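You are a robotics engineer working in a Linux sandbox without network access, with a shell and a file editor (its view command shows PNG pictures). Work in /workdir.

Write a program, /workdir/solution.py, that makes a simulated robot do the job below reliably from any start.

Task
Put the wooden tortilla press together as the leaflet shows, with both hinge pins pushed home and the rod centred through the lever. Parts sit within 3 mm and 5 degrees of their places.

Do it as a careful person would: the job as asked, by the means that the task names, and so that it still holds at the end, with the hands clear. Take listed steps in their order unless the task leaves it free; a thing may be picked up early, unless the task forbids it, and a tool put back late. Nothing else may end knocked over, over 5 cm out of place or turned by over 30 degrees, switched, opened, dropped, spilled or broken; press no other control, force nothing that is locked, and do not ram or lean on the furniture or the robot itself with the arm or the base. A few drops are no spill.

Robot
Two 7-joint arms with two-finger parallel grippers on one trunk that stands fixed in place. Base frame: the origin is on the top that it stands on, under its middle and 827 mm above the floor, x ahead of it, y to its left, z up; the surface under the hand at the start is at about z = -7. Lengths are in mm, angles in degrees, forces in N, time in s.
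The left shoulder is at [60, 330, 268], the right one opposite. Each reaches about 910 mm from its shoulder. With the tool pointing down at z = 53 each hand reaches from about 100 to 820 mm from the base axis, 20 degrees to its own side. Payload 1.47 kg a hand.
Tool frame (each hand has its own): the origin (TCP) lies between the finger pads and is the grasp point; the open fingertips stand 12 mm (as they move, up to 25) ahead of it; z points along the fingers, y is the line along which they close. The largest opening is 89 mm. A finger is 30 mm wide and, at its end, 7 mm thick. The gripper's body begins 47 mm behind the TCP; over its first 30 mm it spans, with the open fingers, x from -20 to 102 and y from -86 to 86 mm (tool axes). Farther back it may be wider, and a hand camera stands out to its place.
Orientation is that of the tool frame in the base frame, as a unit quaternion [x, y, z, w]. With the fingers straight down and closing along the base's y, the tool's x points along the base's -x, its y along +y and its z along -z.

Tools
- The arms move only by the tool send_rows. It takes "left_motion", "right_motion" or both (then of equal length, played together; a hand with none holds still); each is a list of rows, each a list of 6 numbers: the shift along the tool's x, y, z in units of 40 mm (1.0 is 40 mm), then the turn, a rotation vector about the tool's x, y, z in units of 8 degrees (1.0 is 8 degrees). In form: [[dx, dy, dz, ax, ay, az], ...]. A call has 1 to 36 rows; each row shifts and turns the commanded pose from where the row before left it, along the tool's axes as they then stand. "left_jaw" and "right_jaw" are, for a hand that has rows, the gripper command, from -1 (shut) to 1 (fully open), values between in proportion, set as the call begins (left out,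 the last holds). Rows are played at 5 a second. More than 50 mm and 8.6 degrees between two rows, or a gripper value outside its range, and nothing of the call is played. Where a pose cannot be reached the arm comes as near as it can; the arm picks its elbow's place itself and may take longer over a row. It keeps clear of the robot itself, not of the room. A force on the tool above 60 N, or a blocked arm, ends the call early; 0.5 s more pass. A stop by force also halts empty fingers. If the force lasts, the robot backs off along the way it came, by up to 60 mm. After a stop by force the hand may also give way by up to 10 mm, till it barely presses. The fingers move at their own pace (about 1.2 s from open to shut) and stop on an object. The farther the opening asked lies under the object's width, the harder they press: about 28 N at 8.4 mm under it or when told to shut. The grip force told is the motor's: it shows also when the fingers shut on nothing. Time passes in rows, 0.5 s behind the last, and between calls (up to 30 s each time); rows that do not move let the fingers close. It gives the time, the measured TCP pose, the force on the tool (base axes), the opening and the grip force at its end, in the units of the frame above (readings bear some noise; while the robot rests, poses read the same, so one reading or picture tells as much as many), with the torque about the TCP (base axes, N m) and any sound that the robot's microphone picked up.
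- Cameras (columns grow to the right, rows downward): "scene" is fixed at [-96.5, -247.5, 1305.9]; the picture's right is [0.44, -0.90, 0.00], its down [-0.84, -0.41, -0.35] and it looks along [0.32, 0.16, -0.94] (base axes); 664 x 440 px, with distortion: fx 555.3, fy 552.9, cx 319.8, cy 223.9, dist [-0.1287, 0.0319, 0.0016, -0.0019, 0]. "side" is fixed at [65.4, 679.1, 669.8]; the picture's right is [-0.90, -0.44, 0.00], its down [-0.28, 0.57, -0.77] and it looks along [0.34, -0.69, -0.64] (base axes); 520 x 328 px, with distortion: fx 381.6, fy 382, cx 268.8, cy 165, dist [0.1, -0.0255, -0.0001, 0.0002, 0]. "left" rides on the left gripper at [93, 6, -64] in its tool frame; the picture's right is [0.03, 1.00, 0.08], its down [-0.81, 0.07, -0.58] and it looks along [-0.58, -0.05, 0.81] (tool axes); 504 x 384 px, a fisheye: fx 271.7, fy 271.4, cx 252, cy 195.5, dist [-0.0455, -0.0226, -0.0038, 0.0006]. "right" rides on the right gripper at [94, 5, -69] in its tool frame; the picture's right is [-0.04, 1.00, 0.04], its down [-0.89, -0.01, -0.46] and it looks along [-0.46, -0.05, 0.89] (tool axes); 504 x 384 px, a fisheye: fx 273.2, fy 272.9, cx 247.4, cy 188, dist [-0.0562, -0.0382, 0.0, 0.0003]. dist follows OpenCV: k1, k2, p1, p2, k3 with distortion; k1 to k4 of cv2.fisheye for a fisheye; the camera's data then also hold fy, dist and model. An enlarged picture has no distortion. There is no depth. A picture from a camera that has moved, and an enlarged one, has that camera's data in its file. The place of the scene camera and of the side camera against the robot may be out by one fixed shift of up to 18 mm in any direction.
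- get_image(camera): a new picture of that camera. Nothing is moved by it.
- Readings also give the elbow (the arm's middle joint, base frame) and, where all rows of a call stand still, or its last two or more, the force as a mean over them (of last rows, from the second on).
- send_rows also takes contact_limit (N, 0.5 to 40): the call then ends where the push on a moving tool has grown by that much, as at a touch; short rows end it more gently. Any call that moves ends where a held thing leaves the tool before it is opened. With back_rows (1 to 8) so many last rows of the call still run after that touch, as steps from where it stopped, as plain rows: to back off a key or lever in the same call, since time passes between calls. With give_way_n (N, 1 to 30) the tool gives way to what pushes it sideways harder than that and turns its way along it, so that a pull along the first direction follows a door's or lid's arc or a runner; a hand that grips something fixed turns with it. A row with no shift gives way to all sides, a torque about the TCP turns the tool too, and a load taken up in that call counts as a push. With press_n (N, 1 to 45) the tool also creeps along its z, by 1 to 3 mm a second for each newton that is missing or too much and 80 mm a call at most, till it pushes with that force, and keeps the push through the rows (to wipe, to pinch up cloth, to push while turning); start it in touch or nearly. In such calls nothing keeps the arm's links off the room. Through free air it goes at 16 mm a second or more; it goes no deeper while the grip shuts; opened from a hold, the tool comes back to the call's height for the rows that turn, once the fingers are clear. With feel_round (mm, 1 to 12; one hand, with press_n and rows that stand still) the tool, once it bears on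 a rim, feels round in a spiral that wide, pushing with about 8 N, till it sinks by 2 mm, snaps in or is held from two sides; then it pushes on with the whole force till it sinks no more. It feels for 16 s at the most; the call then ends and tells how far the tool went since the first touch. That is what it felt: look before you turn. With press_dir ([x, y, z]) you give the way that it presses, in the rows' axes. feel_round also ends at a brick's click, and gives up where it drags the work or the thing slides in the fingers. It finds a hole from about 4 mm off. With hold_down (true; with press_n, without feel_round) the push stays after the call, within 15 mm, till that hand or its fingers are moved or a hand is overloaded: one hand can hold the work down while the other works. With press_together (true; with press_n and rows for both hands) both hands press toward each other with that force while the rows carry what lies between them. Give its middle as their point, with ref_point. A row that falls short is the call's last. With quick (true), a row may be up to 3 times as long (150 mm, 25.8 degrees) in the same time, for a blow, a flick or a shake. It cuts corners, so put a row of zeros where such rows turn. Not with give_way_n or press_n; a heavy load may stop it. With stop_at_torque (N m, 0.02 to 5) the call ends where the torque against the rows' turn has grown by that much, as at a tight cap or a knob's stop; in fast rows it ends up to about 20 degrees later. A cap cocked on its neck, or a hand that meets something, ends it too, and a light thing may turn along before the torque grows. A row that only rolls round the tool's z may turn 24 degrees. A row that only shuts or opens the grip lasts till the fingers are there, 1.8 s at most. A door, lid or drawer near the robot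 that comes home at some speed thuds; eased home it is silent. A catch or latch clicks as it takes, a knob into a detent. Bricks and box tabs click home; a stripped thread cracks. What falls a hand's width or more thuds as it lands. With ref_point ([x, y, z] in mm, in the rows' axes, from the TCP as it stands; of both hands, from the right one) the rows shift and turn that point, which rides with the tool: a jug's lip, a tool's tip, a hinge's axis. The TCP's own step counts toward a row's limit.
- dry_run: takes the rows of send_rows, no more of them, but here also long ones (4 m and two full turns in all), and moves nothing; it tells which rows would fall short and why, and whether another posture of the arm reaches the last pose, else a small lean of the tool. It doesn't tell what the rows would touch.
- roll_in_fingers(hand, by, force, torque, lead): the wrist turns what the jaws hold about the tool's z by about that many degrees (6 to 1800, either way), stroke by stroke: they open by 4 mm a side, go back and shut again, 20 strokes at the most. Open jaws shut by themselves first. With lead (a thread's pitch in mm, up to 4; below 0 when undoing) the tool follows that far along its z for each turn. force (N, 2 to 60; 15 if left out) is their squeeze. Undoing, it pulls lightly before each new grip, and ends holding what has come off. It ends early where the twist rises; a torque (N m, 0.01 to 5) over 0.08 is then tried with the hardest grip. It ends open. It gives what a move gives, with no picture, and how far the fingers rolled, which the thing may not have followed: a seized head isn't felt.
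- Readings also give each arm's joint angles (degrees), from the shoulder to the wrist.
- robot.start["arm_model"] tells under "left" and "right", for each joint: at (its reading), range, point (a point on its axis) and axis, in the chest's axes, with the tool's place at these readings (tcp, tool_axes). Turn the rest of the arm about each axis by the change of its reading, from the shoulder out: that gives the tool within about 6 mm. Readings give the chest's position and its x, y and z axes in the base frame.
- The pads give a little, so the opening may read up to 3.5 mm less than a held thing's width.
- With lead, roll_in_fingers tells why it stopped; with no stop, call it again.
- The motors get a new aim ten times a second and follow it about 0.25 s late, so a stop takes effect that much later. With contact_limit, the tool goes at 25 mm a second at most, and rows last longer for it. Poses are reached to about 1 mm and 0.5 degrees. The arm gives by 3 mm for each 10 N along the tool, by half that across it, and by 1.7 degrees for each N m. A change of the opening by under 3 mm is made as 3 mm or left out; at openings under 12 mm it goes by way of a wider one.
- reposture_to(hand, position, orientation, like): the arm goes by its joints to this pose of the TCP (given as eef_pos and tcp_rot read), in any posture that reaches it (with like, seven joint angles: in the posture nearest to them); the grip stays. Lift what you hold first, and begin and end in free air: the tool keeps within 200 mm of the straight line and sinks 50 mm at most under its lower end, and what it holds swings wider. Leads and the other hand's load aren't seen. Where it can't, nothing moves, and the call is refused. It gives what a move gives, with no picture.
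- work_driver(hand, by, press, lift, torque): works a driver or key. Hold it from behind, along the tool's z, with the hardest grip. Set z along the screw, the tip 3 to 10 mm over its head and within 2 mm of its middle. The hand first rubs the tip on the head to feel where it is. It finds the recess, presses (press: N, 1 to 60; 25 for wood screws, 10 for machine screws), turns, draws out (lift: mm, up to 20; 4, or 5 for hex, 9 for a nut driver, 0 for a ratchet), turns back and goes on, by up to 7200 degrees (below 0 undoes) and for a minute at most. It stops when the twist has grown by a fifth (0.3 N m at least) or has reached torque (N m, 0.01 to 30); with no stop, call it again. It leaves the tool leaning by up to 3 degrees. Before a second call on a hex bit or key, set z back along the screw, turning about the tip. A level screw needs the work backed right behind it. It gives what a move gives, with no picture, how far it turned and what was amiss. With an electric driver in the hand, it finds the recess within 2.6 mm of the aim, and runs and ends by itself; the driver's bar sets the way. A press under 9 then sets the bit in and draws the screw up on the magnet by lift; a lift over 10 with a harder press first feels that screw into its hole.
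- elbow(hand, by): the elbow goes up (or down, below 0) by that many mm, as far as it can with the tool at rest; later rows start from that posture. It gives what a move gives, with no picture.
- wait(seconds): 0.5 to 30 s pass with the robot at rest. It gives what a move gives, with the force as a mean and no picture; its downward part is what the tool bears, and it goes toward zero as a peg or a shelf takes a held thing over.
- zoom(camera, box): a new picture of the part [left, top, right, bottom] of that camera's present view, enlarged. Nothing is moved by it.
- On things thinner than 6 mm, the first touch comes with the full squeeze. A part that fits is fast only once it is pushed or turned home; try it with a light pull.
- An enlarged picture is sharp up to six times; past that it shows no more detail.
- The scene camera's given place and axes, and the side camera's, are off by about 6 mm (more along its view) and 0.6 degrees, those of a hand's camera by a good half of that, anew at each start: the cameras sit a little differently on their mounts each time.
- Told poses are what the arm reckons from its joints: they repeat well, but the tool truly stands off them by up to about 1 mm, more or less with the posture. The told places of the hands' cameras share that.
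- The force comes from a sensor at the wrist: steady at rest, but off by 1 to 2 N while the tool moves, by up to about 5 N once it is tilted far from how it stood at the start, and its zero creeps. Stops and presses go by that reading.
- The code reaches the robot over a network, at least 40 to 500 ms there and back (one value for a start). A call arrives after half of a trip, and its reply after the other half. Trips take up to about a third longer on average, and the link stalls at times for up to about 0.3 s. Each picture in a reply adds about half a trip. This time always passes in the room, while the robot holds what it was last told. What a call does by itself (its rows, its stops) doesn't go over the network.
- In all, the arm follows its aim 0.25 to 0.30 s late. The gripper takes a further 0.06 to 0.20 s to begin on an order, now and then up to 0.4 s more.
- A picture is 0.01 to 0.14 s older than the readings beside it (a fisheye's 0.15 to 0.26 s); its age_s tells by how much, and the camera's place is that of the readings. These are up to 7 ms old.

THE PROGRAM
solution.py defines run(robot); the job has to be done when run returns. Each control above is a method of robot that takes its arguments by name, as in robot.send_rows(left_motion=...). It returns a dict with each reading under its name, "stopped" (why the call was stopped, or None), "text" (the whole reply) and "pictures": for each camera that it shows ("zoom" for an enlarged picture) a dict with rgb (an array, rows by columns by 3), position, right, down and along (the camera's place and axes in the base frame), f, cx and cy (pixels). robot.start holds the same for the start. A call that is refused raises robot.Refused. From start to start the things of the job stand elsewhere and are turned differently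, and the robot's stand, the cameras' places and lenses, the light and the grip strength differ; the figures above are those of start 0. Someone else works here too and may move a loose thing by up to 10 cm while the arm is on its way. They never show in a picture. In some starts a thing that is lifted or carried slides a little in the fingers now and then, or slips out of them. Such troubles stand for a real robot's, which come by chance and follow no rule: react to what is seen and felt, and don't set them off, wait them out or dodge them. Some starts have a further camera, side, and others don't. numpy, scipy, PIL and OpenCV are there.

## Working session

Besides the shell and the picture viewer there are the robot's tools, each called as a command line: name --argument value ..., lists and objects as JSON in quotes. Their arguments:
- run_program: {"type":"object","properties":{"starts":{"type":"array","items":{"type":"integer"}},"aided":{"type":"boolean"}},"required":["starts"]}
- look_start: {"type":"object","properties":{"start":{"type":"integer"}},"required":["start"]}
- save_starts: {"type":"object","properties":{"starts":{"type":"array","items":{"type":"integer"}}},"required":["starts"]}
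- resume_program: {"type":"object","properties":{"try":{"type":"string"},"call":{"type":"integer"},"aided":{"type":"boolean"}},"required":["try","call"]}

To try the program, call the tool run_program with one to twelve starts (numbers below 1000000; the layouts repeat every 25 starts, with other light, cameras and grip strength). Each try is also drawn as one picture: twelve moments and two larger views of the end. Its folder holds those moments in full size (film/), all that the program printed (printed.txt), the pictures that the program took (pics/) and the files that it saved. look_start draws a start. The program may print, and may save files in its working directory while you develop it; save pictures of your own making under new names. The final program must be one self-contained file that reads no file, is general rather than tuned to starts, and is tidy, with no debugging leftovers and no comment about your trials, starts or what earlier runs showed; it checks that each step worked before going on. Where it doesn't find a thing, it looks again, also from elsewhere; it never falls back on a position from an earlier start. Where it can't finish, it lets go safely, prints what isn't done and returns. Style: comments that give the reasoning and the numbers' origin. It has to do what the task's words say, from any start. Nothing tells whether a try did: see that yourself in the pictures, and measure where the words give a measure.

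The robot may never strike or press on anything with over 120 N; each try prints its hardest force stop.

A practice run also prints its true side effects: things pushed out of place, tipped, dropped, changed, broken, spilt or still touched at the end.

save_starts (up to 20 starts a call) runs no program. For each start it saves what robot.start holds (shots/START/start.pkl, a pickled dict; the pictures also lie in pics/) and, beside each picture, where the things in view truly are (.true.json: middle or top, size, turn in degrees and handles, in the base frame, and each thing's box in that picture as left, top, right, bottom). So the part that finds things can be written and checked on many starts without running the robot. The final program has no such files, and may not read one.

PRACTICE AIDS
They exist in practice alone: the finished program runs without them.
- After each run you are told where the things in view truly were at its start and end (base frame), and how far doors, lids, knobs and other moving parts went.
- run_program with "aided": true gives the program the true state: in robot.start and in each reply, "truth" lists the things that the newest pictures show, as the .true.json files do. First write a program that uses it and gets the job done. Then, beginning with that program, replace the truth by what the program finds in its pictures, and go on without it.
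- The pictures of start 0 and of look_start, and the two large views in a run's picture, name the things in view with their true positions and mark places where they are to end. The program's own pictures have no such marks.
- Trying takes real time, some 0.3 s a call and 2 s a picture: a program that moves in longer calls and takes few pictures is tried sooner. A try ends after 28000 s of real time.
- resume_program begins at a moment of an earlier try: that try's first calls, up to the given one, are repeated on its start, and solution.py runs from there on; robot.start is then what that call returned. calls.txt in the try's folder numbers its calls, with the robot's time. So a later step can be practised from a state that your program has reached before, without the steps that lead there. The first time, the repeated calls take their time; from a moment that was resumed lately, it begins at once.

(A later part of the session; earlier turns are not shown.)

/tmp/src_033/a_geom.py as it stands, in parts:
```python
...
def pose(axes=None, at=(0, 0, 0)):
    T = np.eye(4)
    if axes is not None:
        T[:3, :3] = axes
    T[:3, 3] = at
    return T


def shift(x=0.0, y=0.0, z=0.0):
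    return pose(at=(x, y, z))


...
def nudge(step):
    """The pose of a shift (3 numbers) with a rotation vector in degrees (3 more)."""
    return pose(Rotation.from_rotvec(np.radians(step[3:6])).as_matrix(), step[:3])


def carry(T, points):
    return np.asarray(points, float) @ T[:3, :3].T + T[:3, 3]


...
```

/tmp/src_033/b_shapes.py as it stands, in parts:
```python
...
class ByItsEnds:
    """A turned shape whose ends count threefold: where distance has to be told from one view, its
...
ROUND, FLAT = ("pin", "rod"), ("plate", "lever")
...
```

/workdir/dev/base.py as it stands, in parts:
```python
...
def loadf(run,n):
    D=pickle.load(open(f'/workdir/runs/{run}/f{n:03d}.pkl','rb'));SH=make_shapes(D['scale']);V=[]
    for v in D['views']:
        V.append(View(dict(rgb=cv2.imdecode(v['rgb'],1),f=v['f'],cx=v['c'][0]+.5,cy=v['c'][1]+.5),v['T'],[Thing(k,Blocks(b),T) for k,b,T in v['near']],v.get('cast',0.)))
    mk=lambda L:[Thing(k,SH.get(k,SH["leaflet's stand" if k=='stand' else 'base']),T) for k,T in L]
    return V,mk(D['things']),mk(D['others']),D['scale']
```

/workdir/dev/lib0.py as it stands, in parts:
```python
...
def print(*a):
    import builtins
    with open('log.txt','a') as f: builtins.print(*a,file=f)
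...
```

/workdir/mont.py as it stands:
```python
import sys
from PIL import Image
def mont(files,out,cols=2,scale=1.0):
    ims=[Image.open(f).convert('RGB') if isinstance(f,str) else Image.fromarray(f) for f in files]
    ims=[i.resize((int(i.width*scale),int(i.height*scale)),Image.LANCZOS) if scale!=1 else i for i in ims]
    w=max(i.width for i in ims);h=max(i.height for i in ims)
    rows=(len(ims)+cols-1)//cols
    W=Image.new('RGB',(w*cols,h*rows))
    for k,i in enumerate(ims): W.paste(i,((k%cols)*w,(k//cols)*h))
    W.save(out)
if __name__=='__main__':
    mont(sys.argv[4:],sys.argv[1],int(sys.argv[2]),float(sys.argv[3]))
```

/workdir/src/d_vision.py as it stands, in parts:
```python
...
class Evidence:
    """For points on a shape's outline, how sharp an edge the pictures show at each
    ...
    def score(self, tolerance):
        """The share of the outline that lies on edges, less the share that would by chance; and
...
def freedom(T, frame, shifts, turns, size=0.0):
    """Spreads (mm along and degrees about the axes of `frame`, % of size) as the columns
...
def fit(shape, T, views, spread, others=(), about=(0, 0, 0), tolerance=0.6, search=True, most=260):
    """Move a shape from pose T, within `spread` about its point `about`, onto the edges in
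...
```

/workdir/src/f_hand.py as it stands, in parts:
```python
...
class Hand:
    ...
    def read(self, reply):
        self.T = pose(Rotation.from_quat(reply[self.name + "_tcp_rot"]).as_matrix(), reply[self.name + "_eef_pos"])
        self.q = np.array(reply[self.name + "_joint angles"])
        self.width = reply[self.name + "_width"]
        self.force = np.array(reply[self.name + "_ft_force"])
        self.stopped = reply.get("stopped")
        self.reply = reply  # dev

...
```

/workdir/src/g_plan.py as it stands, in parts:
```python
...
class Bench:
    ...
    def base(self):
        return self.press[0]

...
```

```bash
cd /workdir; sed -n 140,333p src/b_shapes.py; cat dev/base.py
```

```text
            phi = bearing + side * limb[i]
            if abs(facing[i]) < 1:
                found.append(dots(*[(a, r * np.cos(phi), r * np.sin(phi))
                                    for a, r in self.profile[i:i + 2]], 0.7))
            if i:
                count = int(abs(limb[i] - limb[i - 1]) * radius[i] / 0.5)
                arc = bearing + side * np.linspace(limb[i - 1], limb[i], count + 2)[1:-1]
                found.append(np.c_[0 * arc + x[i], radius[i] * np.cos(arc), radius[i] * np.sin(arc),
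                                   0 * arc, -np.sin(arc), np.cos(arc)])
        lines = np.vstack(found)
        ray = lines[:, None, :3] + unit(eye - lines[:, :3])[:, None] * np.arange(1, 60, 2.0)[:, None]
        skin = np.interp(ray[..., 0], *self.profile.T, left=0, right=0)
        return lines[(np.hypot(ray[..., 1], ray[..., 2]) > skin - 0.2).all(1)]


class ByItsEnds:
    """A turned shape whose ends count threefold: where distance has to be told from one view, its
    shiny sides mislead."""

    def __init__(self, shape):
        self.shape, self.paint = shape, shape.paint

    def outline(self, eye):
        lines = self.shape.outline(eye)
        return np.repeat(lines, np.where(np.abs(lines[:, 3]) > 0.99, 1, 3), 0)


class Blocks:
    """A shape that is only ever in the way."""

    def __init__(self, boxes):
        self.boxes = np.array(boxes)


class Lines:
    """Edges that are always in sight."""

    paint = dabs(1, ())

    def __init__(self, segments):
        self.lines = np.vstack([dots(a, b, 0.5) for a, b in segments])

    def outline(self, eye):
        return self.lines


class Thing:
    """A shape at a pose."""

    def __init__(self, kind, shape, T):
        self.kind, self.shape, self.T = kind, shape, T

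    def at(self, T):
        return Thing(self.kind, self.shape, T)

    def solids(self):
        return placed(self.T, self.shape.boxes)

    def hides(self, points, eye):
        back = inv(self.T)
        return behind(carry(back, points), carry(back, eye), self.shape.boxes + [[0.3], [-0.3]])


class Group:
    """Several things as one shape, in the frame of the first."""

    paint = dabs(1, ())

    def __init__(self, things):
        self.things = [t.at(inv(things[0].T) @ t.T) for t in things]

    def outline(self, eye):
        found = []
        for thing in self.things:
            lines = thing.shape.outline(carry(inv(thing.T), eye))
            lines = np.c_[carry(thing.T, lines[:, :3]), lines[:, 3:] @ thing.T[:3, :3].T]
            found.append(lines[~hidden(lines[:, :3], eye, [t for t in self.things if t is not thing])])
        return np.vstack(found)


def hidden(points, eye, things):
    """Which points some things hide. The sight lines begin 2 mm toward the eye, or a
    thing's own support would hide its foot."""
    lifted = points + 2 * unit(eye - points)
    found = np.zeros(len(points), bool)
    for thing in things:
        found |= thing.hides(lifted, eye)
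    return found


RED, GREY = 0, 1
ROUND, FLAT = ("pin", "rod"), ("plate", "lever")
CRADLES = np.array([280, -130, 14])  # the middle of the rod in its cradles, on the board


@functools.cache
def make_shapes(s):
    """The press's parts, measured in enlarged pictures. A kit's sizes all go with one
    factor s (1 for a 270 mm base). In the finished press all parts have the base's axes:
    x across, y toward the hinge, z up. Each origin is the middle of the part's extent."""
    return {
        "base": Joinery(s, [box(90, 135, 15)], mortises=[
            box((side * a, side * b), y, (15, 15)) for side in (-1, 1)
            for a, b, y in ((59.6, 76.4, (100.1, 120.9)), (16.3, 29.2, (-124.5, -99.4)))]),
        "short post": Joinery(s, [box(12, 17, (-6, 24)), box(8, 10, (-22, -6)), box(6, 8, (-24, -22))],
                              [(12, 0, 7.3, 4.6)]),
        "tall post": Joinery(s, [box(10, 17, (-28, 46)), box(6, 12, (-44, -28)), box(4, 10, (-46, -44))],
                             [(10, 0, 29.4, 4.6)]),
        "plate": Joinery(s, [box(80, (-104.5, 65), (-23, 1)), box(55, (65, 104.5), (-23, 1)),
                             box(60, (-34.5, -6.5), (1, 23))], [(55, 89.6, -9.7, 4.6)]),
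        # The lever's bore counts fourfold, since it alone tells on which side the lever lies.
        "lever": Joinery(s, [box(11.5, (-123.5, 49), 11), box(10.7, (49, 122.7), 10.2)],
                         4 * [(11.5, -110, 0, 4.5)], stripes=[(RED, (0, 53, 10), (0, 119, 10))]),
        "pin": Turned(s, [(-32.8, 0), (-32.8, 5.9), (-31.9, 8), (-29.8, 8.85), (-15.6, 8.85), (-15.6, 3.92),
                          (29.8, 3.92), (32.8, 1.8), (32.8, 0)],
                      [box((-32.8, -15.6), 9, 9), box((-15.6, 32.8), 4, 4)],
                      [(RED, (-31.8, 0, 0), (-16.6, 0, 0)), (GREY, (-10, 0, 0), (29, 0, 0))]),
        "rod": Turned(s, [(-47, 0), (-47, 1.8), (-44, 3.92), (44, 3.92), (47, 1.8), (47, 0)],
                      [box(47, 4, 4)], [(GREY, (-44, 0, 0), (44, 0, 0))]),
        # The board's top is its z = 0; on it are fixed four sockets and four cradles.
        "board": Joinery(s, [box(390, 165, (-10, 0))] + [
            box(wide, deep, (0, high)) + (x, y, 0) for xs, y, wide, deep, high in (
                ((240, 325), 115, 15.5, 17.5, 15), ((240, 325), 25, 13.5, 19.5, 15),
                ((250, 310), -130, 4, 11, 15), ((270,), -60, 4, 11, 10), ((-240,), 135, 4, 11, 10))
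            for x in xs]),
        # An A3 sheet: x along its foot, y up its face.
        "leaflet": Joinery(1, [box(210, (0, 297), (-2, 0))], stripes=[
            (GREY, (side * 205, 5, 0), end) for side in (-1, 1) for end in ((0, 5, 0), (side * 205, 80, 0))]),
        "leaflet's stand": Blocks([box(210, (0, 297), (-130, 0))]),
    }


def upright(kind, T):
    """A pose, rolled about the part's axis as far as that makes no difference, so that its z points upward."""
    if kind == "lever":
        return max(T, T @ turn(Y, 180), key=lambda rolled: rolled[2, 2] - rolled[2, 0])
    return T @ turn(X, np.degrees(np.arctan2(-T[2, 1], T[2, 2]))) if kind in ROUND else T


def resting_poses(kind, shape, every=False):
    """How a part can lie on the plane z = 0, up to a turn about z. Poses that only differ
    by the part's symmetry are left out unless `every` is set."""
    if kind == "pin":  # on its head's rim and its tip
        return [shift(z=0.8 * shape.profile[:, 1].max()) @ turn(Y, 6.2)]
    turns = [pose()] + [turn(Y, 90)] * (kind == "lever")
    if "post" in kind:
        turns += [turn(X, 180)] + [turn(axis, by) for axis in (X, Y) for by in (90, -90)[:1 + every]]
    return [raised(T, -extent(placed(T, shape.boxes))[0]) for T in turns]


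def leaning_poses(kind, shape):
    """How a part that has fallen against something can stand on the plane z = 0: tilted from
    its resting poses, in steps that lift one end by 20 mm."""
    for rest in resting_poses(kind, shape):
        tilts = []
        for axis, way in ((X, Y), (Y, X)):
            step = min(25, np.degrees(20 / np.ptp(extent(placed(rest, shape.boxes), way))))
            most = 5 * (way is X) if kind in ROUND else min(3, int(45 / step))
            tilts.append([turn(axis, k * step) for k in range(-most, most + 1)])
        for roll, pitch in itertools.product(*tilts):
            yield raised(pitch @ roll @ rest, -extent(placed(pitch @ roll @ rest, shape.boxes))[0])


def fingertip(width):
    """How far the fingertips stand ahead of the TCP: they swing on 52 mm links that are
    upright at an opening of 20 mm."""
    return 25.3 - 52 + np.sqrt(52 ** 2 - (width / 2 - 10) ** 2)


def finger_boxes(width):
    """Pads, their backing, and the links up to the gripper's body, in the tool frame."""
    w, tip = width / 2, fingertip(width)
    return np.array([b for side in (-1, 1) for b in (
        box(15.3, (side * w, side * (w + 7.5)), (tip - 39, tip)),
        box(8, (side * w, side * (w + 15)), (tip - 45, tip - 9)),
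        box(14, (side * w, side * (w + 17)), (tip - 75, tip - 39)),
        box(8, (side * w, side * (w + 28)), (tip - 80, tip - 46)),
        box(8, (side * w, side * min(w + 51, 87)), (tip - 90, tip - 56)))])


def gripper_in_sight(T, width):
    """What a hand's camera can see of its own gripper."""
    return Thing("gripper", Blocks([*(finger_boxes(width) + [[-0.7], [0.7]]), box((-20, 32), 51, (-90, -46))]), T)


def open_finger_outline(width):
    """The open fingers' silhouette as a hand camera sees it (tool frame), fitted once
    together with views of the base from many sides."""
    def at(x, y, z, side):
        return x, side * (width / 2 + y), z
    return Lines([(at(*a, side), at(*b, side)) for side in (-1, 1) for a, b in (
        ((15, 7.77, 8.5), (15, 7.77, 1.5)), ((6.88, 14.82, -1.5), (6.88, 14.82, -17.5)),
        ((10, 0.86, 12.18), (-10, 0.86, 12.18)), ((-16.36, 0.86, 7.5), (-16.36, 0.86, -12.5)),
        ((14.18, 2.4, 11.66), (14.18, 7.2, 11.66)))])
import pickle,sys,json,glob,time,os
os.environ['OMP_NUM_THREADS']='1';os.environ['OPENBLAS_NUM_THREADS']='1'
sys.path.insert(0,'/workdir');from mont import mont
for f in sorted(glob.glob('/workdir/src/[a-y]_*.py')): exec(compile(open(f).read(),f,'exec'))
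np.set_printoptions(suppress=True,linewidth=170,precision=2)
I4=np.eye(4)
def readT(r,h): return pose(Rotation.from_quat(r[h+'_tcp_rot']).as_matrix(),r[h+'_eef_pos'])
KIND={'press base':'base','short hinge post':'short post','tall lever post':'tall post','hinge pin':'pin','pressing plate':'plate','press lever':'lever','lever rod':'rod','tortilla press board':'board','tortilla press leaflet':'leaflet'}
def load(st,verbose=False):
    D=pickle.load(open(f'/workdir/runs/010_start{st}/data.pkl','rb'));d=D['data'];out=[]
    for h in HANDS:
        E=[e for e in d if e['h']==h]
        Ms=[inv(readT(e['read'],h))@camera_pose(e['pic']) for e in E]
        M0=Ms[0]@nudge(np.mean([offset(Ms[0],M) for M in Ms],0))
        F=[View(e['pic'],M0) for e in E if e['tag']=='finger']
        T,sc,*_=fit(open_finger_outline(88.7),I4,F,freedom(I4,M0,[2.5,2.5,5],[.3,.3,.3]),tolerance=.25)
        T,sc,*_=fit(open_finger_outline(88.7),T,F,freedom(I4,M0,[.5,.5,1],[1,1,1]),tolerance=.2,search=False)
        M=inv(T)@M0
        if verbose: print(st,h,offset(M0,M),round(sc,2))
        P=carry(T,list(itertools.product((-8,0,8),(-44.3,44.3),(-15,-5,5))));cast=np.median(np.vstack([v.sample(v.pixels(P))[v.shows(P)] for v in F]),0)*(0,1,1)
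        for e in E:
            tool=camera_pose(e['pic'])@inv(M0);v=View(e['pic'],tool@M,[gripper_in_sight(tool,88.7)],cast);v.tag=e['tag'];v.h=h;out.append(v)
    truth=json.load(open(f'/workdir/shots/{st}/pics/000_scene.true.json'))['things']
    return out,truth
def overlay(v,things,others=(),k=1):
    im=cv2.resize((255*(v.rgb/255.)**0.75).astype('u1'),None,fx=k,fy=k,interpolation=cv2.INTER_CUBIC)
    for t in things:
        L=carry(t.T,t.shape.outline(carry(inv(t.T),v.T[:3,3]))[:,:3]);L=L[v.shows(L,[o for o in others if o is not t])]
        for u in np.round((v.pixels(L)+.5)*k-.5).astype(int): im[u[1],u[0]]=(0,255,0)
    return im
def loadf(run,n):
    D=pickle.load(open(f'/workdir/runs/{run}/f{n:03d}.pkl','rb'));SH=make_shapes(D['scale']);V=[]
    for v in D['views']:
        V.append(View(dict(rgb=cv2.imdecode(v['rgb'],1),f=v['f'],cx=v['c'][0]+.5,cy=v['c'][1]+.5),v['T'],[Thing(k,Blocks(b),T) for k,b,T in v['near']],v.get('cast',0.)))
    mk=lambda L:[Thing(k,SH.get(k,SH["leaflet's stand" if k=='stand' else 'base']),T) for k,T in L]
    return V,mk(D['things']),mk(D['others']),D['scale']
```

```bash
cd /workdir; grep -n -E "in hand|pic (6[6-9]|7[0-3])$|TROUBLE|MOVE|press" runs/034_start77/log.txt | sed -n 1,200p | awk '/tall post/{f=1} f' | head -40 | cut -c1-200; ls runs/034_start77/f0{69,70,71,72}*
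```

```text
471:1382 MOVE tall post right 1.04 [ 443.81 -248.54   94.1 ] -> [460.56 127.87  59.44] True lean 0 0 [ 0.    0.   45.88] [ 0.  1. -0.] 34.948
478:1402 refit press 2 0.75 [-0.67  0.01 -1.8   0.    0.    0.02]
498:1454 in hand tall post 0.83 0.997 [ 0.01  0.01  0.08  0.04  0.02 -0.  ]
501:1455 refit press 1 0.8 [ 0.42  0.27 -0.    0.    0.    0.03]
504:1467 in hand tall post 0.72 1.0 [-0.04 -0.04 -0.04  0.08  0.02 -0.01]
507:1469 refit press 1 0.88 [-0.53 -0.64  0.03  0.    0.    0.03]
518:1500 refit press 2 0.7 [ 0.4   0.42 -0.12  0.    0.   -0.05]
525:1503 MOVE tall post right 1.8 [ 361.03 -339.72   94.06] -> [453.69 169.85  57.73] True lean 15 15 [-0.   -3.7  45.39] [-0.   -0.97 -0.26] 34.948
530:1515 refit press 2 0.71 [-0.15  0.11  1.17  0.    0.   -0.08]
531:1515    pic 66
538:1526    pic 67
543:1537    pic 68
550:1561 in hand tall post 0.77 0.999 [-0.08 -0.09 -0.05  0.05 -0.01 -0.05]
551:1561    pic 69
553:1563 refit press 1 0.73 [ 0.17  0.13 -0.05  0.    0.    0.16]
554:1563    pic 70
556:1574 in hand tall post 0.67 0.998 [-0.06  0.1   0.55 -0.15 -2.57  0.13]
557:1574    pic 71
559:1576 refit press 1 0.68 [ 0.33 -0.65 -0.    0.    0.   -0.05]
560:1576    pic 72
567:1605 in hand tall post 0.67 1.001 [ 0.15 -0.    0.13 -0.01  0.04  0.  ]
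568:1605    pic 73
570:1606 refit press 1 0.7 [ 0.2   0.17 -0.02  0.    0.    0.02]
576:1675   press r 8 {'feel_round': 5} [ 4.1 -1.4  0.6  0.2 -1.   0.6] F [ 1.8 -2.6 11.3] None 1049.2
583:1701 TROUBLE Trouble('the tall post does not go in')
584:1705 MOVE tall post right 0.94 [ 361.68 -339.88   94.27] -> [ 358.09 -342.23   48.07] False lean 12 12 [-0.02 -4.25 46.21] [ 0.   -0.98 -0.21] 0
586:1715 in hand tall post 0.73 1.0 [-0.76 -0.09 -3.09  0.16  2.15 -0.19]
601:1750 MOVE tall post right 1.89 [ 365.21 -337.16   93.77] -> [453.74 170.2   58.93] True lean 15 15 [-0.   -3.7  45.39] [-0.   -0.97 -0.26] 34.948
607:1762 refit press 2 0.72 [-0.23  0.48 -0.16  0.    0.   -0.03]
627:1808 in hand tall post 0.72 1.0 [ 0.12  0.02  0.13 -0.01  0.04 -0.  ]
630:1810 refit press 1 0.71 [ 0.26  0.12 -0.04  0.    0.    0.07]
633:1821 in hand tall post 0.63 0.999 [ 0.07  0.02  0.08 -0.02  0.01  0.01]
636:1823 refit press 1 0.62 [ 0.39 -0.19  0.03  0.    0.   -0.09]
647:1854 refit press 2 0.67 [-0.09 -0.08 -1.07  0.    0.   -0.14]
654:1855 MOVE lever right 1.64 [298.29 -87.26  33.1 ] -> [353.99 132.34  85.74] True lean 0 0 [ 0.    0.   17.87] [ 0.  1. -0.] 37.7902
659:1865 refit press 2 0.78 [0.02 0.21 0.95 0.   0.   0.  ]
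678:1906 in hand lever 0.89 1.001 [-0.02 -0.1  -0.05 -0.01 -0.01  0.04]
682:1913 in hand lever 0.94 1.0 [-0.01 -0.04 -0.01 -0.    0.01  0.02]
694:1942 refit press 2 0.6 [ 1.44 -0.19 -0.48  0.    0.   -0.07]
701:1948 MOVE rod left 5.73 [ 236.6  -253.54   36.39] -> [449.67 193.2   86.33] True lean 0 0 [-4.    0.   17.93] [-1.  0. -0.] 23.5792
runs/034_start77/f069.pkl
runs/034_start77/f069_hand.jpg
runs/034_start77/f070.pkl
runs/034_start77/f070_press.jpg
runs/034_start77/f071.pkl
runs/034_start77/f071_hand.jpg
runs/034_start77/f072.pkl
runs/034_start77/f072_press.jpg
```

```bash
cd /workdir; python mont.py v/a.jpg 3 1 runs/034_start77/f069_hand.jpg runs/034_start77/f071_hand.jpg runs/034_start77/f073_hand.jpg; sed -n 545,585p runs/034_start77/log.txt | cut -c1-190
```

```text
1540   glide r [ 8.1  0.  30.   0.   0.   0. ] err [ 1.14  0.28 -0.56  0.07  0.19  0.  ] F [-0.7  0.6 -0.1] w 35.3 None 989.2
1543   jaws 0 19.2 27.6 [-0.7  0.2  0.2] 990.9
1547   glide r [-2.1 -0.  -7.7  0.   0.   0. ] err [ 0.69 -0.2  -0.23  0.07  0.19  0.  ] F [-1.   0.2 -0.1] w 19.2 None 992.5
1550   glide r [  15.1  -85.3 -126.2    0.     0.     0. ] err [ 1.31 -0.36 -0.52  0.07  0.19  0.  ] F [-1.1  0.  -0.3] w 19.2 None 994.9
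1550   swing right [449. 169. 220.] [  43.   25.   15.   89.  -20.   58. -123.] from [ 11. -20.   8. 136.  -2.  78. -16.] 994.9
1561 in hand tall post 0.77 0.999 [-0.08 -0.09 -0.05  0.05 -0.01 -0.05]
1561    pic 69
1561   glance 60
1563 refit press 1 0.73 [ 0.17  0.13 -0.05  0.    0.    0.16]
1563    pic 70
1571   glide r [23.5 -0.1 87.  -0.1  0.   0. ] err [-0.69  0.07  0.36  0.18 -0.06 -0.17] F [-1.   0.3 -0.4] w 18.9 None 1006.3
1574 in hand tall post 0.67 0.998 [-0.06  0.1   0.55 -0.15 -2.57  0.13]
1574    pic 71
1574   glance 46
1576 refit press 1 0.68 [ 0.33 -0.65 -0.    0.    0.   -0.05]
1576    pic 72
1578   glide r [-0.2  0.3  3.5  0.2  2.6 -0.1] err [-0.81 -0.09  0.33  0.01  0.15 -0.17] F [-0.6  0.2 -0.5] w 18.9 None 1010.3
1583   glide r [ 4.9  0.  22.5 -0.  -0.  -0. ] err [ -4.82   0.36 -17.79   0.01   0.15  -0.17] F [-1.3 -0.1  0.5] w 18.9 nd): the force on the tool changed by as muc 1012.6
1589   glide r [ 3.9  0.  18.  -0.  -0.  -0. ] err [ -6.08   0.45 -17.31   0.14   0.04  -0.18] F [-0.4 -0.1 -0.1] w 18.9 nd): the force on the tool changed by as muc 1014.8
1596   glide r [ 4.6 -0.1 17.6 -0.  -0.  -0. ] err [ -6.05   0.74 -16.5    0.01   0.15  -0.17] F [-0.9  0.1  0.9] w 18.9 nd): the force on the tool changed by as muc 1017.4
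1599   glide r [-0.2 -0.3 -5.7 -0.  -0.  -0. ] err [-0.2  -0.2   0.2   0.02  0.03 -0.17] F [-0.7 -0.1 -0.5] w 18.9 None 1018.8
1601   glide r [-0.8 -0.  -3.9 -0.  -0.  -0. ] err [-0.36 -0.12  0.03  0.02  0.03 -0.17] F [-0.5  0.  -0.4] w 18.9 None 1020.3
1605 in hand tall post 0.67 1.001 [ 0.15 -0.    0.13 -0.01  0.04  0.  ]
1605    pic 73
1605   glance 46
1606 refit press 1 0.7 [ 0.2   0.17 -0.02  0.    0.    0.02]
1606    pic 74
1608   glide r [ 0.9  0.2  3.8  0.  -0.  -0. ] err [ 0.19 -0.11 -0.35  0.02  0.07 -0.15] F [-1.1  0.4 -0.5] w 18.9 None 1024.5
1613   glide r [ 4.9  0.1 22.5 -0.  -0.  -0. ] err [ -4.38  -0.1  -17.02   0.02   0.07  -0.15] F [-1.   0.2  0.5] w 18.9 nd): the force on the tool changed by as muc 1026.8
1618   glide r [ 3.7  0.  17.2 -0.  -0.  -0. ] err [ -4.72   0.15 -16.95   0.02   0.07  -0.15] F [-0.7  0.1  0.8] w 18.9 nd): the force on the tool changed by as muc 1029.0
1624   glide r [ 3.7  0.  17.2 -0.  -0.  -0. ] err [ -4.81   0.32 -16.31  -0.09  -0.16  -0.25] F [-0.7  0.3  0.5] w 18.9 nd): the force on the tool changed by as muc 1031.6
1675   press r 8 {'feel_round': 5} [ 4.1 -1.4  0.6  0.2 -1.   0.6] F [ 1.8 -2.6 11.3] None 1049.2
1679   glide r [ 3.5  0.  15.  -0.2  1.  -0.6] err [ -3.15   0.39 -15.14   0.16  -0.5    0.75] F [-0.9 -0.3  1.3] w 18.9 nd): the force on the tool changed by as muc 1050.8
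1685   glide r [ 3.5  0.  15.  -0.2  1.  -0.6] err [ -4.27   1.11 -14.49  -0.02  -0.17   0.43] F [-0.2 -0.2  0.3] w 18.9 nd): the force on the tool changed by as muc 1053.1
1692   glide r [ 3.5 -0.  14.6 -0.2  0.9 -0.6] err [ -4.51   0.47 -14.64  -0.26   0.04   0.45] F [-0.6  0.4  0.8] w 18.9 nd): the force on the tool changed by as muc 1055.5
1695   glide r [-5.5  1.3 -6.7 -0.2  0.9 -0.6] err [-0.3   0.29  0.57 -0.13  1.22 -0.7 ] F [-0.8 -0.4 -0.1] w 18.9 None 1057.1
1698   glide r [-0.8 -0.  -3.9 -0.  -0.  -0. ] err [-0.25  0.3   0.35 -0.13  1.22 -0.7 ] F [-0.6  0.5 -0.2] w 18.9 None 1058.5
1701   glide r [-19.1  -0.2 -88.   -0.   -0.   -0. ] err [-1.86  0.13  0.89 -0.03  1.35 -0.71] F [-0.7 -0.1 -0.5] w 18.9 None 1060.2
1701 TROUBLE Trouble('the tall post does not go in')
1705 MOVE tall post right 0.94 [ 361.68 -339.88   94.27] -> [ 358.09 -342.23   48.07] False lean 12 12 [-0.02 -4.25 46.21] [ 0.   -0.98 -0.21] 0
1705   swing right [ 362. -340.  220.] [  3. -24.   0. 140.  -7.  75. -30.] from [  38.   28.   22.   84.  -20.   63. -125.] 1063.0
```

View /workdir/v/a.jpg

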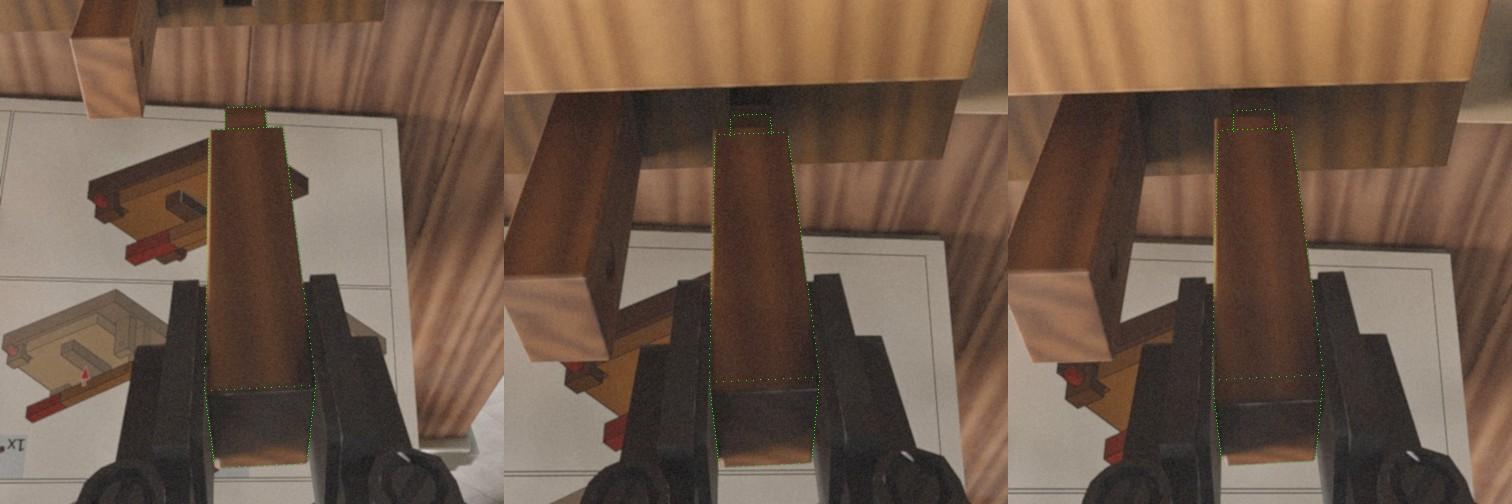

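```bash
cd /workdir; cat src/d_vision.py
```

```text
# ---------------------------------------------------------------------------
# Fitting shapes to the edges in pictures
# ---------------------------------------------------------------------------

def camera_pose(picture):
    axes = np.stack([picture["right"], picture["down"], picture["along"]], 1)
    return pose(Rotation.from_matrix(axes).as_matrix(), picture["position"])


class View:
    """An enlarged (so undistorted) picture from a hand's camera."""

    # Brightness and two colour differences of the logarithm: shade drops out of the last
    # two, and they count double because the wood's grain is mostly in the first.
    MIX = np.array([[0.3, 0.5, 0.2], [2.0, -2.0, 0.0], [0.0, 1.2, -1.2]], np.float32)
    LOG = np.log(np.arange(256, dtype=np.float32) + 15)  # the 15 damps the noise in the dark

    def __init__(self, picture, T, near=(), cast=0.0):
        self.T, self.near, self.f = T, list(near), picture["f"]  # near: the gripper and its load
        self.centre = np.array([picture["cx"], picture["cy"]]) - 0.5  # told from the pixel's corner
        self.rgb, self.cast = np.ascontiguousarray(picture["rgb"], np.uint8), np.float32(cast)

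    def pixels(self, points):
        p = carry(inv(self.T), points)
        return p[..., :2] / np.maximum(p[..., 2:], 1.0) * self.f + self.centre

    def shows(self, points, others=()):
        """Which points are in the frame and hidden neither by the hand nor by a thing."""
        uv = self.pixels(points)
        seen = ((uv > 5) & (uv < np.array(self.rgb.shape[1::-1]) - 6)).all(1)
        seen[seen] = ~hidden(points[seen], self.T[:3, 3], self.near + list(others))
        return seen

    def sample(self, uv):
        grid = uv.reshape(len(uv), -1, 2).astype(np.float32)
        rgb = cv2.remap(self.rgb, grid, None, cv2.INTER_LINEAR, borderMode=cv2.BORDER_REPLICATE)
        return cv2.transform(cv2.LUT(rgb, self.LOG), self.MIX).reshape(uv.shape[:-1] + (3,)) - self.cast


def paints(colours):
    """How red and how grey (steel, paper) colours are, 0 to 1. The first colour difference exceeds
    the second by at most 0.9 in wood and at least 1.1 in the red paint; no wood is colourless."""
    red = np.clip(0.5 + (colours[..., 1] - colours[..., 2] - 1.0) / 0.4, 0, 1)
    grey = np.clip(1.5 - (np.abs(colours[..., 1]) / 2 + np.abs(colours[..., 2])) / 0.25, 0, 1)
    return np.stack([red, grey], -1)


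class Evidence:
    """For points on a shape's outline, how sharp an edge the pictures show at each
    distance across it."""

    def __init__(self, shape, T, views, reach, others=(), most=260):
        self.bin = min(0.1, reach / 30)
        self.across = np.arange(-round(reach / self.bin), round(reach / self.bin) + 1) * self.bin
        parts = [self._look(shape, T, view, reach, others, most) for view in views]
        parts = [p for p in parts if p] or [(np.empty((0, 3)),) * 2 + (np.empty(0), np.empty((0, len(self.across))))]
        self.points, self.normals, self.pixel, self.edges = (np.concatenate(p) for p in zip(*parts))

    def _look(self, shape, T, view, reach, others, most):
        eye = carry(inv(T), view.T[:3, 3])
        lines = shape.outline(eye)
        lines = lines[view.shows(carry(T, lines[:, :3]), others)]
        normals = np.cross(unit(lines[:, :3] - eye), lines[:, 3:])
        keep = np.flatnonzero(np.linalg.norm(normals, axis=1) > 0.25)  # not seen end on
        if len(keep) < 6:
            return None
        keep = keep[np.linspace(0, len(keep) - 1, min(most, len(keep))).astype(int)]
        points, normals = lines[keep, :3], unit(normals[keep])
        uv = view.pixels(carry(T, points))
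        along = unit(view.pixels(carry(T, points + 0.1 * lines[keep, 3:])) - uv)
        across = along[:, ::-1] * [1, -1]
        per_mm = ((view.pixels(carry(T, points + 0.1 * normals)) - uv) * across).sum(1) / 0.1
        across, pixel = across * np.sign(per_mm)[:, None], 1 / np.abs(per_mm)
        span = int(reach / pixel.min()) + 7
        grid = uv[:, None, None] + np.arange(-span, span + 1)[:, None, None] * across[:, None, None] \
            + np.arange(-3, 4, 1.5)[:, None] * along[:, None, None]
        profile = view.sample(grid).mean(2)
        # Grain and shadows are soft: what is as steep at three times the blur is no edge.
        fine, soft = (np.linalg.norm(gaussian_filter1d(profile, blur, axis=1, order=1, mode="nearest"), axis=2)
                      for blur in (0.9, 2.7))
        before, here, after = fine[:, :-2], fine[:, 1:-1], fine[:, 2:]
        i, k = np.nonzero((here >= before) & (here > after))
        bend = np.minimum(before[i, k] - 2 * here[i, k] + after[i, k], -1e-9)
        place = (k + 1 - span + 0.5 * (before[i, k] - after[i, k]) / bend) * pixel[i]
        sharp = np.maximum(here[i, k] - soft[i, k + 1], 0) ** 2
        column = np.round((place - self.across[0]) / self.bin).astype(int)
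        inside = (column >= 0) & (column < len(self.across))
        edges = np.zeros((len(points), len(self.across)), np.float32)
        edges[i[inside], column[inside]] = (sharp / (sharp + 0.02 ** 2))[inside]  # half at a 10 % step
        return points, normals, pixel, edges

    def slopes(self, about):
        """How far each point moves across its edge per mm, per degree and per % of size."""
        arm = self.points - about
        return np.c_[self.normals, np.radians(np.cross(arm, self.normals)), (arm * self.normals).sum(1) / 100]

    def near(self, tolerance):
        return maximum_filter1d(self.edges, 2 * round(tolerance / self.bin) + 1, axis=1)

    def score(self, tolerance):
        """The share of the outline that lies on edges, less the share that would by chance; and
        the same for its worse half by corners, which is low where only a side or two happen to fit."""
        if len(self.points) < 15:
            return 0.0, 0.0
        near = self.near(tolerance)
        chance = near[:, np.abs(self.across) > 2 * tolerance].mean()
        on_edge = (near[:, len(self.across) // 2] - chance) / (1 - chance)
        corner = (self.points > self.points.mean(0)) @ (1, 2, 4)
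        by_corner = np.bincount(corner, on_edge)[corner] / np.bincount(corner)[corner]
        return float(on_edge.mean()), float(np.sort(by_corner)[:len(corner) // 2].mean())

    def search(self, slopes, random):
        """The step, in units of its spread, that puts most points on edges: a cloud of
        guesses that is drawn together round its best."""
        some = np.linspace(0, len(slopes) - 1, min(450, len(slopes))).astype(int)
        moves = (slopes[some] / self.bin).astype(np.float32)
        size = np.sqrt((slopes ** 2).sum(1).mean())
        guesses = random.normal(size=(4000, slopes.shape[1]))
        guesses[0] = 0
        for scatter in (0.4, 0.25, 0.15, 0.08, 0.04):
            tolerance = max(0.6 * scatter * size, 0.7 * np.median(self.pixel))
            table = gaussian_filter1d(self.near(tolerance)[some], tolerance / self.bin / 2, axis=1)
            table[:, [0, -1]] = table.mean(1, keepdims=True)
            columns = guesses.astype(np.float32) @ moves.T + len(self.across) / 2
            columns = np.clip(columns, 0, len(self.across) - 1).astype(np.int32)
            merit = table[np.arange(len(some)), columns].mean(1) - 0.002 * (guesses ** 2).sum(1)
            best = guesses[np.argsort(-merit)[:40]]
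            guesses = np.repeat(best, 30, 0)
            guesses += scatter * random.normal(size=guesses.shape) * random.random((len(guesses), 1))
        return best[0]

    def settle(self, slopes, step, home, window):
        """Robust least squares from `step` onto the nearest edges, held lightly at `home`."""
        rows = np.arange(len(slopes))
        for narrow in (1.0, 0.7, 0.5, 0.4):
            width = np.maximum(window * narrow, self.pixel)
            off = self.across - (slopes @ step)[:, None]
            column = (self.edges * np.exp(-0.5 * (off / width[:, None]) ** 2)).argmax(1)
            found, sharp = self.across[column], self.edges[rows, column]
            for _ in range(3):
                # Neighbouring points err alike, so each counts as if good to 0.5 mm + 2 pixels.
                weight = sharp / (1 + ((found - slopes @ step) / width) ** 2) ** 2 / (0.5 + 2 * self.pixel) ** 2
                step = np.linalg.solve((slopes.T * weight) @ slopes + np.eye(len(step)),
                                       (slopes.T * weight) @ found + home)
        return step


def freedom(T, frame, shifts, turns, size=0.0):
    """Spreads (mm along and degrees about the axes of `frame`, % of size) as the columns
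    of the steps that a shape at pose T may take."""
    axes = T[:3, :3].T @ frame[:3, :3]
    steps = np.zeros((7, 7))
    steps[:3, :3], steps[3:6, 3:6], steps[6, 6] = axes * shifts, axes * turns, size
    return steps


Fit = namedtuple("Fit", "T score worse_half paint size")
FOUND = 0.4  # from near by, a shape that is there scores 0.5 to 0.9, one that is not under 0.35
PAINTED = 0.1  # the least vote on its paint, which runs from -1 to 1


def painted(shape, T):
    """The points at which a shape at a pose shows paint, and which. Steel on end mirrors the table instead."""
    shown = shape.paint[(shape.paint[:, 3] == RED) | (abs(T[2, 0]) < 0.6)]
    return carry(T, shown[:, :3]), shown[:, 3].astype(int)


def paint_votes(points, paint, views, others):
    """For each point the views' votes on whether it shows its paint (1) or not (-1), and how many were cast."""
    votes, voters = np.zeros(len(points)), 0
    for view in views if len(points) else ():
        seen = view.shows(points, others)
        votes += seen * (2 * paints(view.sample(view.pixels(points)))[np.arange(len(points)), paint] - 1)
        voters += seen.sum()
    return votes, voters


def fit(shape, T, views, spread, others=(), about=(0, 0, 0), tolerance=0.6, search=True, most=260):
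    """Move a shape from pose T, within `spread` about its point `about`, onto the edges in
    the views. Gives its pose, its scores (0 chance, 1 all edges there) and a size factor."""
    random = np.random.default_rng(0)
    gone, about, size = np.zeros(spread.shape[1]), np.array(about, float), 1.0
    for rough in ([True] if search else []) + [False]:
        reach = 5 * tolerance + (3 * np.abs(spread[:3]).max() + 1.5 * np.abs(spread[3:6]).max()) * rough
        seen = Evidence(shape, T, views, reach, others, most)
        if len(seen.points) < 15:
            return Fit(T, 0.0, 0.0, 0.0, 1.0)
        slopes = seen.slopes(about) @ spread
        step = seen.search(slopes, random) if rough else np.r_[np.zeros(len(gone) - 1), gone[-1]]
        step = seen.settle(slopes, step, -np.r_[gone[:-1], 0], 1.6 * tolerance)
        move = spread @ step
        T, size = T @ pose(at=about) @ nudge(move) @ pose(at=-about), 1 + move[6] / 100
        gone = np.r_[gone[:-1] + step[:-1], step[-1]]
    votes, voters = paint_votes(*painted(shape, T), views, others)
    score, worse_half = Evidence(shape, T, views, 6 * tolerance, others, most).score(tolerance)
    paint = votes.sum() / max(voters, 1)
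    score += 0.15 * paint  # shiny steel has soft edges
    if not len(votes):  # bare wood has no paint to show; steel on end only just passes
        paint = 2 * PAINTED if len(shape.paint) else 1.0
    return Fit(T, score, worse_half, paint, size)


def fit_firmly(shape, T, views, tight, loose, *args, **options):
    """A fit within a tight spread, unless a loose one is clearly better: given room that it
    doesn't need, a shape may settle on the wrong one of two close edges."""
    first = fit(shape, T, views, tight, *args, **options)
    second = fit(shape, T, views, loose, *args, **options)
    return second if second.score > first.score + 0.07 else first


def lengthwise(shape, T, views, others):
    """A round part's sides fit wherever it is along its axis, so slide its first stripe onto its paint."""
    start, end, paint = shape.paint[0, 0] - 1, shape.paint[11, 0] + 1, int(shape.paint[0, 3])
    slides = np.arange(-50, 50, 0.25)
    votes, _ = paint_votes(carry(T, np.outer(np.arange(start - 50, end + 51, 0.25), X)), paint, views, others)
    merit = np.convolve(votes, np.ones(round((end - start) / 0.25)), "valid")[:len(slides)]
    return T @ shift(slides[np.argmax(gaussian_filter1d(merit, 4) - 0.05 * np.abs(slides))])


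def crosswise(shape, found, views, others, **options):
    """The highlight on steel and the edge of its shadow can pass for its sides. Such a fit lies
    a radius aside and misses the paint, so try from either side of it."""
    aside = 3.5 * unit(np.cross(Z, found.T[:3, 0]))
    fits = [fit(shape, pose(at=side * aside) @ found.T, views, freedom(found.T, pose(), 0.7, (0, 0, 1)), others,
                search=False, **options) for side in (-1, 1) if found.paint < PAINTED]
    return max([found] + [f for f in fits if f.paint > 0.7], key=lambda f: f.score + f.paint / 4)


def end_for_end(shape, T, views, others):
    """A post's body fits either way round, so turn the post if its other end shows more of a tenon."""
    tenon, body = Joinery(1, shape.boxes[1:]), Thing("post", Blocks(shape.boxes[:1]), T)
    turned = T @ pose(at=shape.boxes[0].sum(0)) @ turn(X, 180)
    here, there = (Evidence(tenon, P, views, 5, [body, *others]).score(0.8)[0] for P in (T, turned))
    return turned if there > max(here + 0.15, 0.3) else T
```

```bash
cd /workdir; cat > dev/t_inhand.py <<'E'
exec(open('/workdir/dev/base.py').read())
import re
pads=shift(z=15)
for d in sorted(glob.glob('/workdir/runs/03[034]_start*')):
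    L=open(d+'/log.txt').read().splitlines()
    for i,l in enumerate(L):
        m=re.match(r'\s*\d+ in hand ([a-z ]+) ([\d.\-]+) ([\d.]+) \[(.*)\]',l)
        if not m: continue
        off=np.array(m[4].split(),float)
        if np.abs(off[:3]).max()<1 and np.abs(off[3:]).max()<1: continue
        n=int(L[i+1].split()[-1])
        try: V,(t,),_,s=loadf(d.split('/')[-1],n)
        except Exception as e: continue
        T=inv(pads@nudge(off)@inv(pads))@t.T
        shape=ByItsEnds(t.shape) if t.kind=='rod' else t.shape
        tight=((0.7, 0.4, 0.3), (0.2, 0.2, 0.5)) if t.kind in ROUND else ((0.3, 0.2, 0.3), 0.2)
        f=fit(shape,T,V,freedom(T,pose(),*tight,0.7),about=carry(inv(T),pads[:3,3]),tolerance=.4,most=400)
        e=Evidence(shape,t.T,V,2.4,(),400).score(.4)
        print(d[-11:],n,t.kind,'loose',m[2],round(e[1],2),'tight',round(f.score,2),round(f.worse_half,2),off.round(1),'|',L[i-1].split()[1], 'stopped' if any('nd):' in x for x in L[i-8:i]) else '')
E
python dev/t_inhand.py
```

```text
/030_start1 81 rod loose 0.7 0.3 tight 0.35 0.11 [-0.  -1.1 -0.5  0.1  1.4  1.1] | swing 
/030_start1 83 rod loose 0.9 0.65 tight 0.81 0.57 [ 0.3 -0.8  1.4  0.  -1.8 -0.9] | glide 
030_start11 5 short post loose 0.89 0.85 tight 0.77 0.65 [-0.   0.1 -0.1  0.1  1.1  0. ] | swing 
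030_start28 16 short post loose 0.72 0.64 tight 0.65 0.55 [-0.1 -0.1  0.1 -0.1  1.   0.1] | glide 
030_start28 23 plate loose 0.47 0.27 tight 0.11 -0.1 [  0.4   0.2   3.8   0.  -16.3   0.7] | swing 
030_start28 24 plate loose 0.5 0.23 tight 0.46 0.25 [ 0.1  0.   3.6  0.2 -1.7 -1.3] | swing 
030_start29 46 pin loose 0.98 0.76 tight 0.91 0.66 [ 0.6 -1.  -0.8  0.2 -1.2 -0.6] | swing 
030_start29 57 tall post loose 0.88 0.83 tight 0.54 0.42 [-0.3  0.1  2.5  0.2 -0.2 -0.1] | swing 
030_start29 76 lever loose 0.97 0.78 tight 0.71 0.35 [0.4 0.4 1.5 0.  1.4 0.2] | swing 
030_start29 86 rod loose 0.62 0.13 tight 0.61 0.35 [ 0.2  0.   4.7 -0.  -0.3  0.2] | glide 
030_start32 5 short post loose 0.83 0.76 tight 0.17 0.06 [ 0.1  0.1  2.9  0.  -0.2 -0. ] | swing 
030_start32 7 short post loose 0.87 0.84 tight 0.78 0.69 [-0.1  0.1 -0.2  0.   1.1 -0.1] | glide 
030_start32 16 short post loose 0.81 0.72 tight 0.21 0.15 [ 0.2  0.1  2.7  0.1  0.6 -0. ] | glide 
030_start32 31 pin loose 0.75 0.59 tight 0.52 0.14 [-1.  -0.1 -2.  -0.   4.3 -0.1] | swing 
030_start32 67 lever loose 1.02 0.82 tight 0.91 0.64 [ 0.5 -0.1  1.6 -0.  -0.5  0. ] | swing 
030_start34 20 short post loose 0.8 0.69 tight 0.65 0.46 [-0.7  0.   1.2  0.   0.1 -0.1] | swing 
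030_start34 71 pin loose 0.86 0.63 tight 0.87 0.6 [-0.2  0.9 -1.  -0.3 -0.6 -0.7] | swing 
030_start34 90 tall post loose 0.69 0.54 tight 0.62 0.47 [-0.2 -0.1  1.1 -0.  -0.3 -0.1] | swing 
/030_start5 5 short post loose 0.94 0.92 tight 0.41 0.29 [ 0.2  0.1  3.4 -0.   0.6  0.1] | swing 
/030_start5 14 short post loose 0.82 0.75 tight 0.21 0.04 [ 0.3 -0.1  4.3 -0.  -0.4 -0.2] | swing 
/030_start5 35 pin loose 0.95 0.67 tight 0.93 0.65 [ 0.8 -0.   0.4  0.1  1.7 -0.3] | swing 
/030_start5 50 pin loose 1.02 0.76 tight 0.84 0.45 [ 0.2 -0.1  0.6 -0.1  2.3  0.4] | swing 
/030_start5 96 rod loose 0.59 -0.04 tight 0.56 0.06 [-0.1  0.8  2.4 -0.   0.8 -0. ] | swing 
/030_start5 105 rod loose 0.67 0.32 tight 0.48 0.23 [ 0.   0.2  1.4 -0.  -0.8 -0.1] | swing 
/030_start6 9 short post loose 0.9 0.87 tight 0.23 0.07 [ 0.1 -0.   4.2  0.1  0.3 -0. ] | swing 
/030_start6 102 tall post loose 0.8 0.73 tight 0.26 0.06 [-0.2 -0.2  4.8 -0.   0.1 -0.1] | glide 
033_start50 14 short post loose 0.85 0.79 tight 0.25 0.13 [ 0.4 -0.1  2.5 -0.2 -1.  -0. ] | swing 
033_start50 104 rod loose 0.91 0.6 tight 0.8 0.44 [-0.   0.2  1.1 -0.  -0.3  0.4] | swing 
033_start50 117 rod loose 1.02 0.81 tight 0.88 0.61 [-0.   0.   1.  -0.   0.2 -0.2] | swing 
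033_start51 31 short post loose 0.75 0.58 tight 0.59 0.47 [ 1.   0.1  0.8 -0.2  1.7  0.1] | swing 
033_start51 57 pin loose 1.02 0.87 tight 1.02 0.88 [-1.   0.1 -0.2 -0.  -0.   0.1] | swing 
033_start51 90 lever loose 0.91 0.88 tight 0.75 0.6 [-0.  -0.   0.6 -0.  -2.2 -0.1] | swing 
033_start52 148 rod loose 0.59 0.24 tight 0.57 0.23 [-1.7  0.1 -0.1 -0.   0.  -0.1] | swing 
033_start53 14 short post loose 0.89 0.87 tight 0.72 0.53 [ 0.2 -0.2  0.6 -0.1  1.7 -0. ] | swing 
033_start53 23 plate loose 0.64 0.46 tight 0.02 -0.13 [ -2.    0.1  12.   -0.1 -26.8   0.9] | swing 
033_start53 24 plate loose 0.7 0.53 tight 0.18 -0.09 [-1.6 -0.1  4.7  0.   0.2 -0.7] | swing 
033_start53 56 tall post loose 0.86 0.79 tight 0.52 0.37 [ 0.3  0.1  2.  -0.1  1.5  0.1] | swing 
033_start53 65 tall post loose 0.83 0.71 tight 0.67 0.53 [ 0.5  0.   0.6 -0.  -1.4  0. ] | swing 
033_start53 102 rod loose 0.78 0.39 tight 0.57 -0.02 [-0.1  0.5 -1.2 -0.  -0.3  0.3] | swing 
033_start54 5 short post loose 0.8 0.75 tight 0.72 0.61 [ 0.2 -0.   0.2  0.1  1.  -0.2] | swing 
033_start54 105 rod loose 0.66 0.36 tight 0.53 0.17 [-0.  -0.  -1.8  0.  -0.2 -0.2] | swing 
033_start55 5 short post loose 0.76 0.57 tight 0.19 -0.08 [ 0.   0.   6.3  0.1  0.3 -0.1] | swing 
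033_start56 137 rod loose 0.66 0.33 tight 0.52 0.28 [-0.1 -0.3 -1.6  0.  -0.6 -0.5] | swing 
033_start57 114 rod loose 0.68 0.27 tight 0.34 -0.15 [ 0.6  0.2  2.1  0.   8.  -0.3] | swing 
033_start57 143 rod loose 0.71 0.29 tight 0.31 -0.16 [-0.3  0.   4.  -0.   8.3 -0.3] | swing 
033_start58 5 short post loose 0.87 0.82 tight 0.73 0.61 [ 0.  -0.2 -0.2 -0.2  1.4  0. ] | swing 
033_start58 63 tall post loose 0.8 0.71 tight 0.68 0.51 [-1.1 -0.   0.2  0.   0.3 -0.1] | swing 
033_start58 132 rod loose 0.72 0.27 tight 0.72 0.28 [-1.2  0.2 -0.1 -0.   0.  -0.3] | swing 
033_start60 14 short post loose 0.89 0.84 tight 0.76 0.63 [-0.   0.   0.1 -0.1  1.2  0. ] | swing 
033_start60 107 rod loose 0.87 0.65 tight 0.68 0.23 [-0.7  0.2  1.7 -0.   1.1 -0.7] | swing 
033_start60 147 rod loose 1.05 0.85 tight 0.83 0.41 [-0.6  0.2  2.4 -0.   0.7 -0.2] | swing 
033_start61 5 short post loose 0.83 0.77 tight 0.74 0.66 [-0.3 -0.  -0.1 -0.2  1.2 -0.1] | swing 
034_start76 7 short post loose 0.76 0.6 tight 0.68 0.47 [-0.2 -0.   0.1 -0.2  1.3  0.1] | glide 
034_start76 25 plate loose 0.74 0.57 tight 0.42 0.07 [ 0.4 -0.   2.9 -0.7 -0.2 -0.1] | glide 
034_start77 14 short post loose 0.76 0.68 tight 0.6 0.48 [ 0.1 -0.1  0.5  0.1  1.2 -0.1] | swing 
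034_start77 71 tall post loose 0.67 0.6 tight 0.59 0.47 [-0.1  0.1  0.6 -0.2 -2.6  0.1] | glide 
034_start77 75 tall post loose 0.73 0.7 tight 0.52 0.33 [-0.8 -0.1 -3.1  0.2  2.2 -0.2] | swing stopped
034_start78 23 plate loose 0.49 0.33 tight 0.12 -0.11 [  0.1   0.    3.1  -0.  -13.1   0.5] | swing 
034_start78 76 lever loose 0.76 0.8 tight 0.69 0.66 [-0.1 -0.   1.4 -0.  -1.9 -0. ] | swing 
034_start80 69 lever loose 0.93 0.72 tight 0.83 0.62 [-0.4 -0.  -0.7 -0.   1.4  0.1] | swing 
034_start81 14 short post loose 0.81 0.74 tight 0.15 0.01 [0.2 0.1 3.2 0.1 0.7 0. ] | swing 
034_start81 39 pin loose 0.57 0.28 tight 0.46 0.12 [ 0.   0.   1.2  0.1 -0.  -0.8] | swing 
034_start82 79 rod loose 0.78 0.43 tight 0.66 0.22 [-0.4 -0.1 -2.2  0.   0.2 -0.4] | swing 
034_start83 5 short post loose 0.82 0.76 tight 0.69 0.58 [-0.1  0.1  0.4  0.1  1.6 -0. ] | swing 
034_start85 5 short post loose 0.83 0.72 tight 0.14 -0.0 [-0.2 -0.1 16.5  0.1 -1.6  0.1] | swing 
034_start85 56 tall post loose 0.81 0.76 tight 0.58 0.45 [-0.2  0.1  4.1 -0.   0.1  0.3] | swing 
034_start86 31 pin loose 1.09 0.92 tight 1.09 0.92 [ 1.2  0.   0.1 -0.   0.   0.1] | swing 
```

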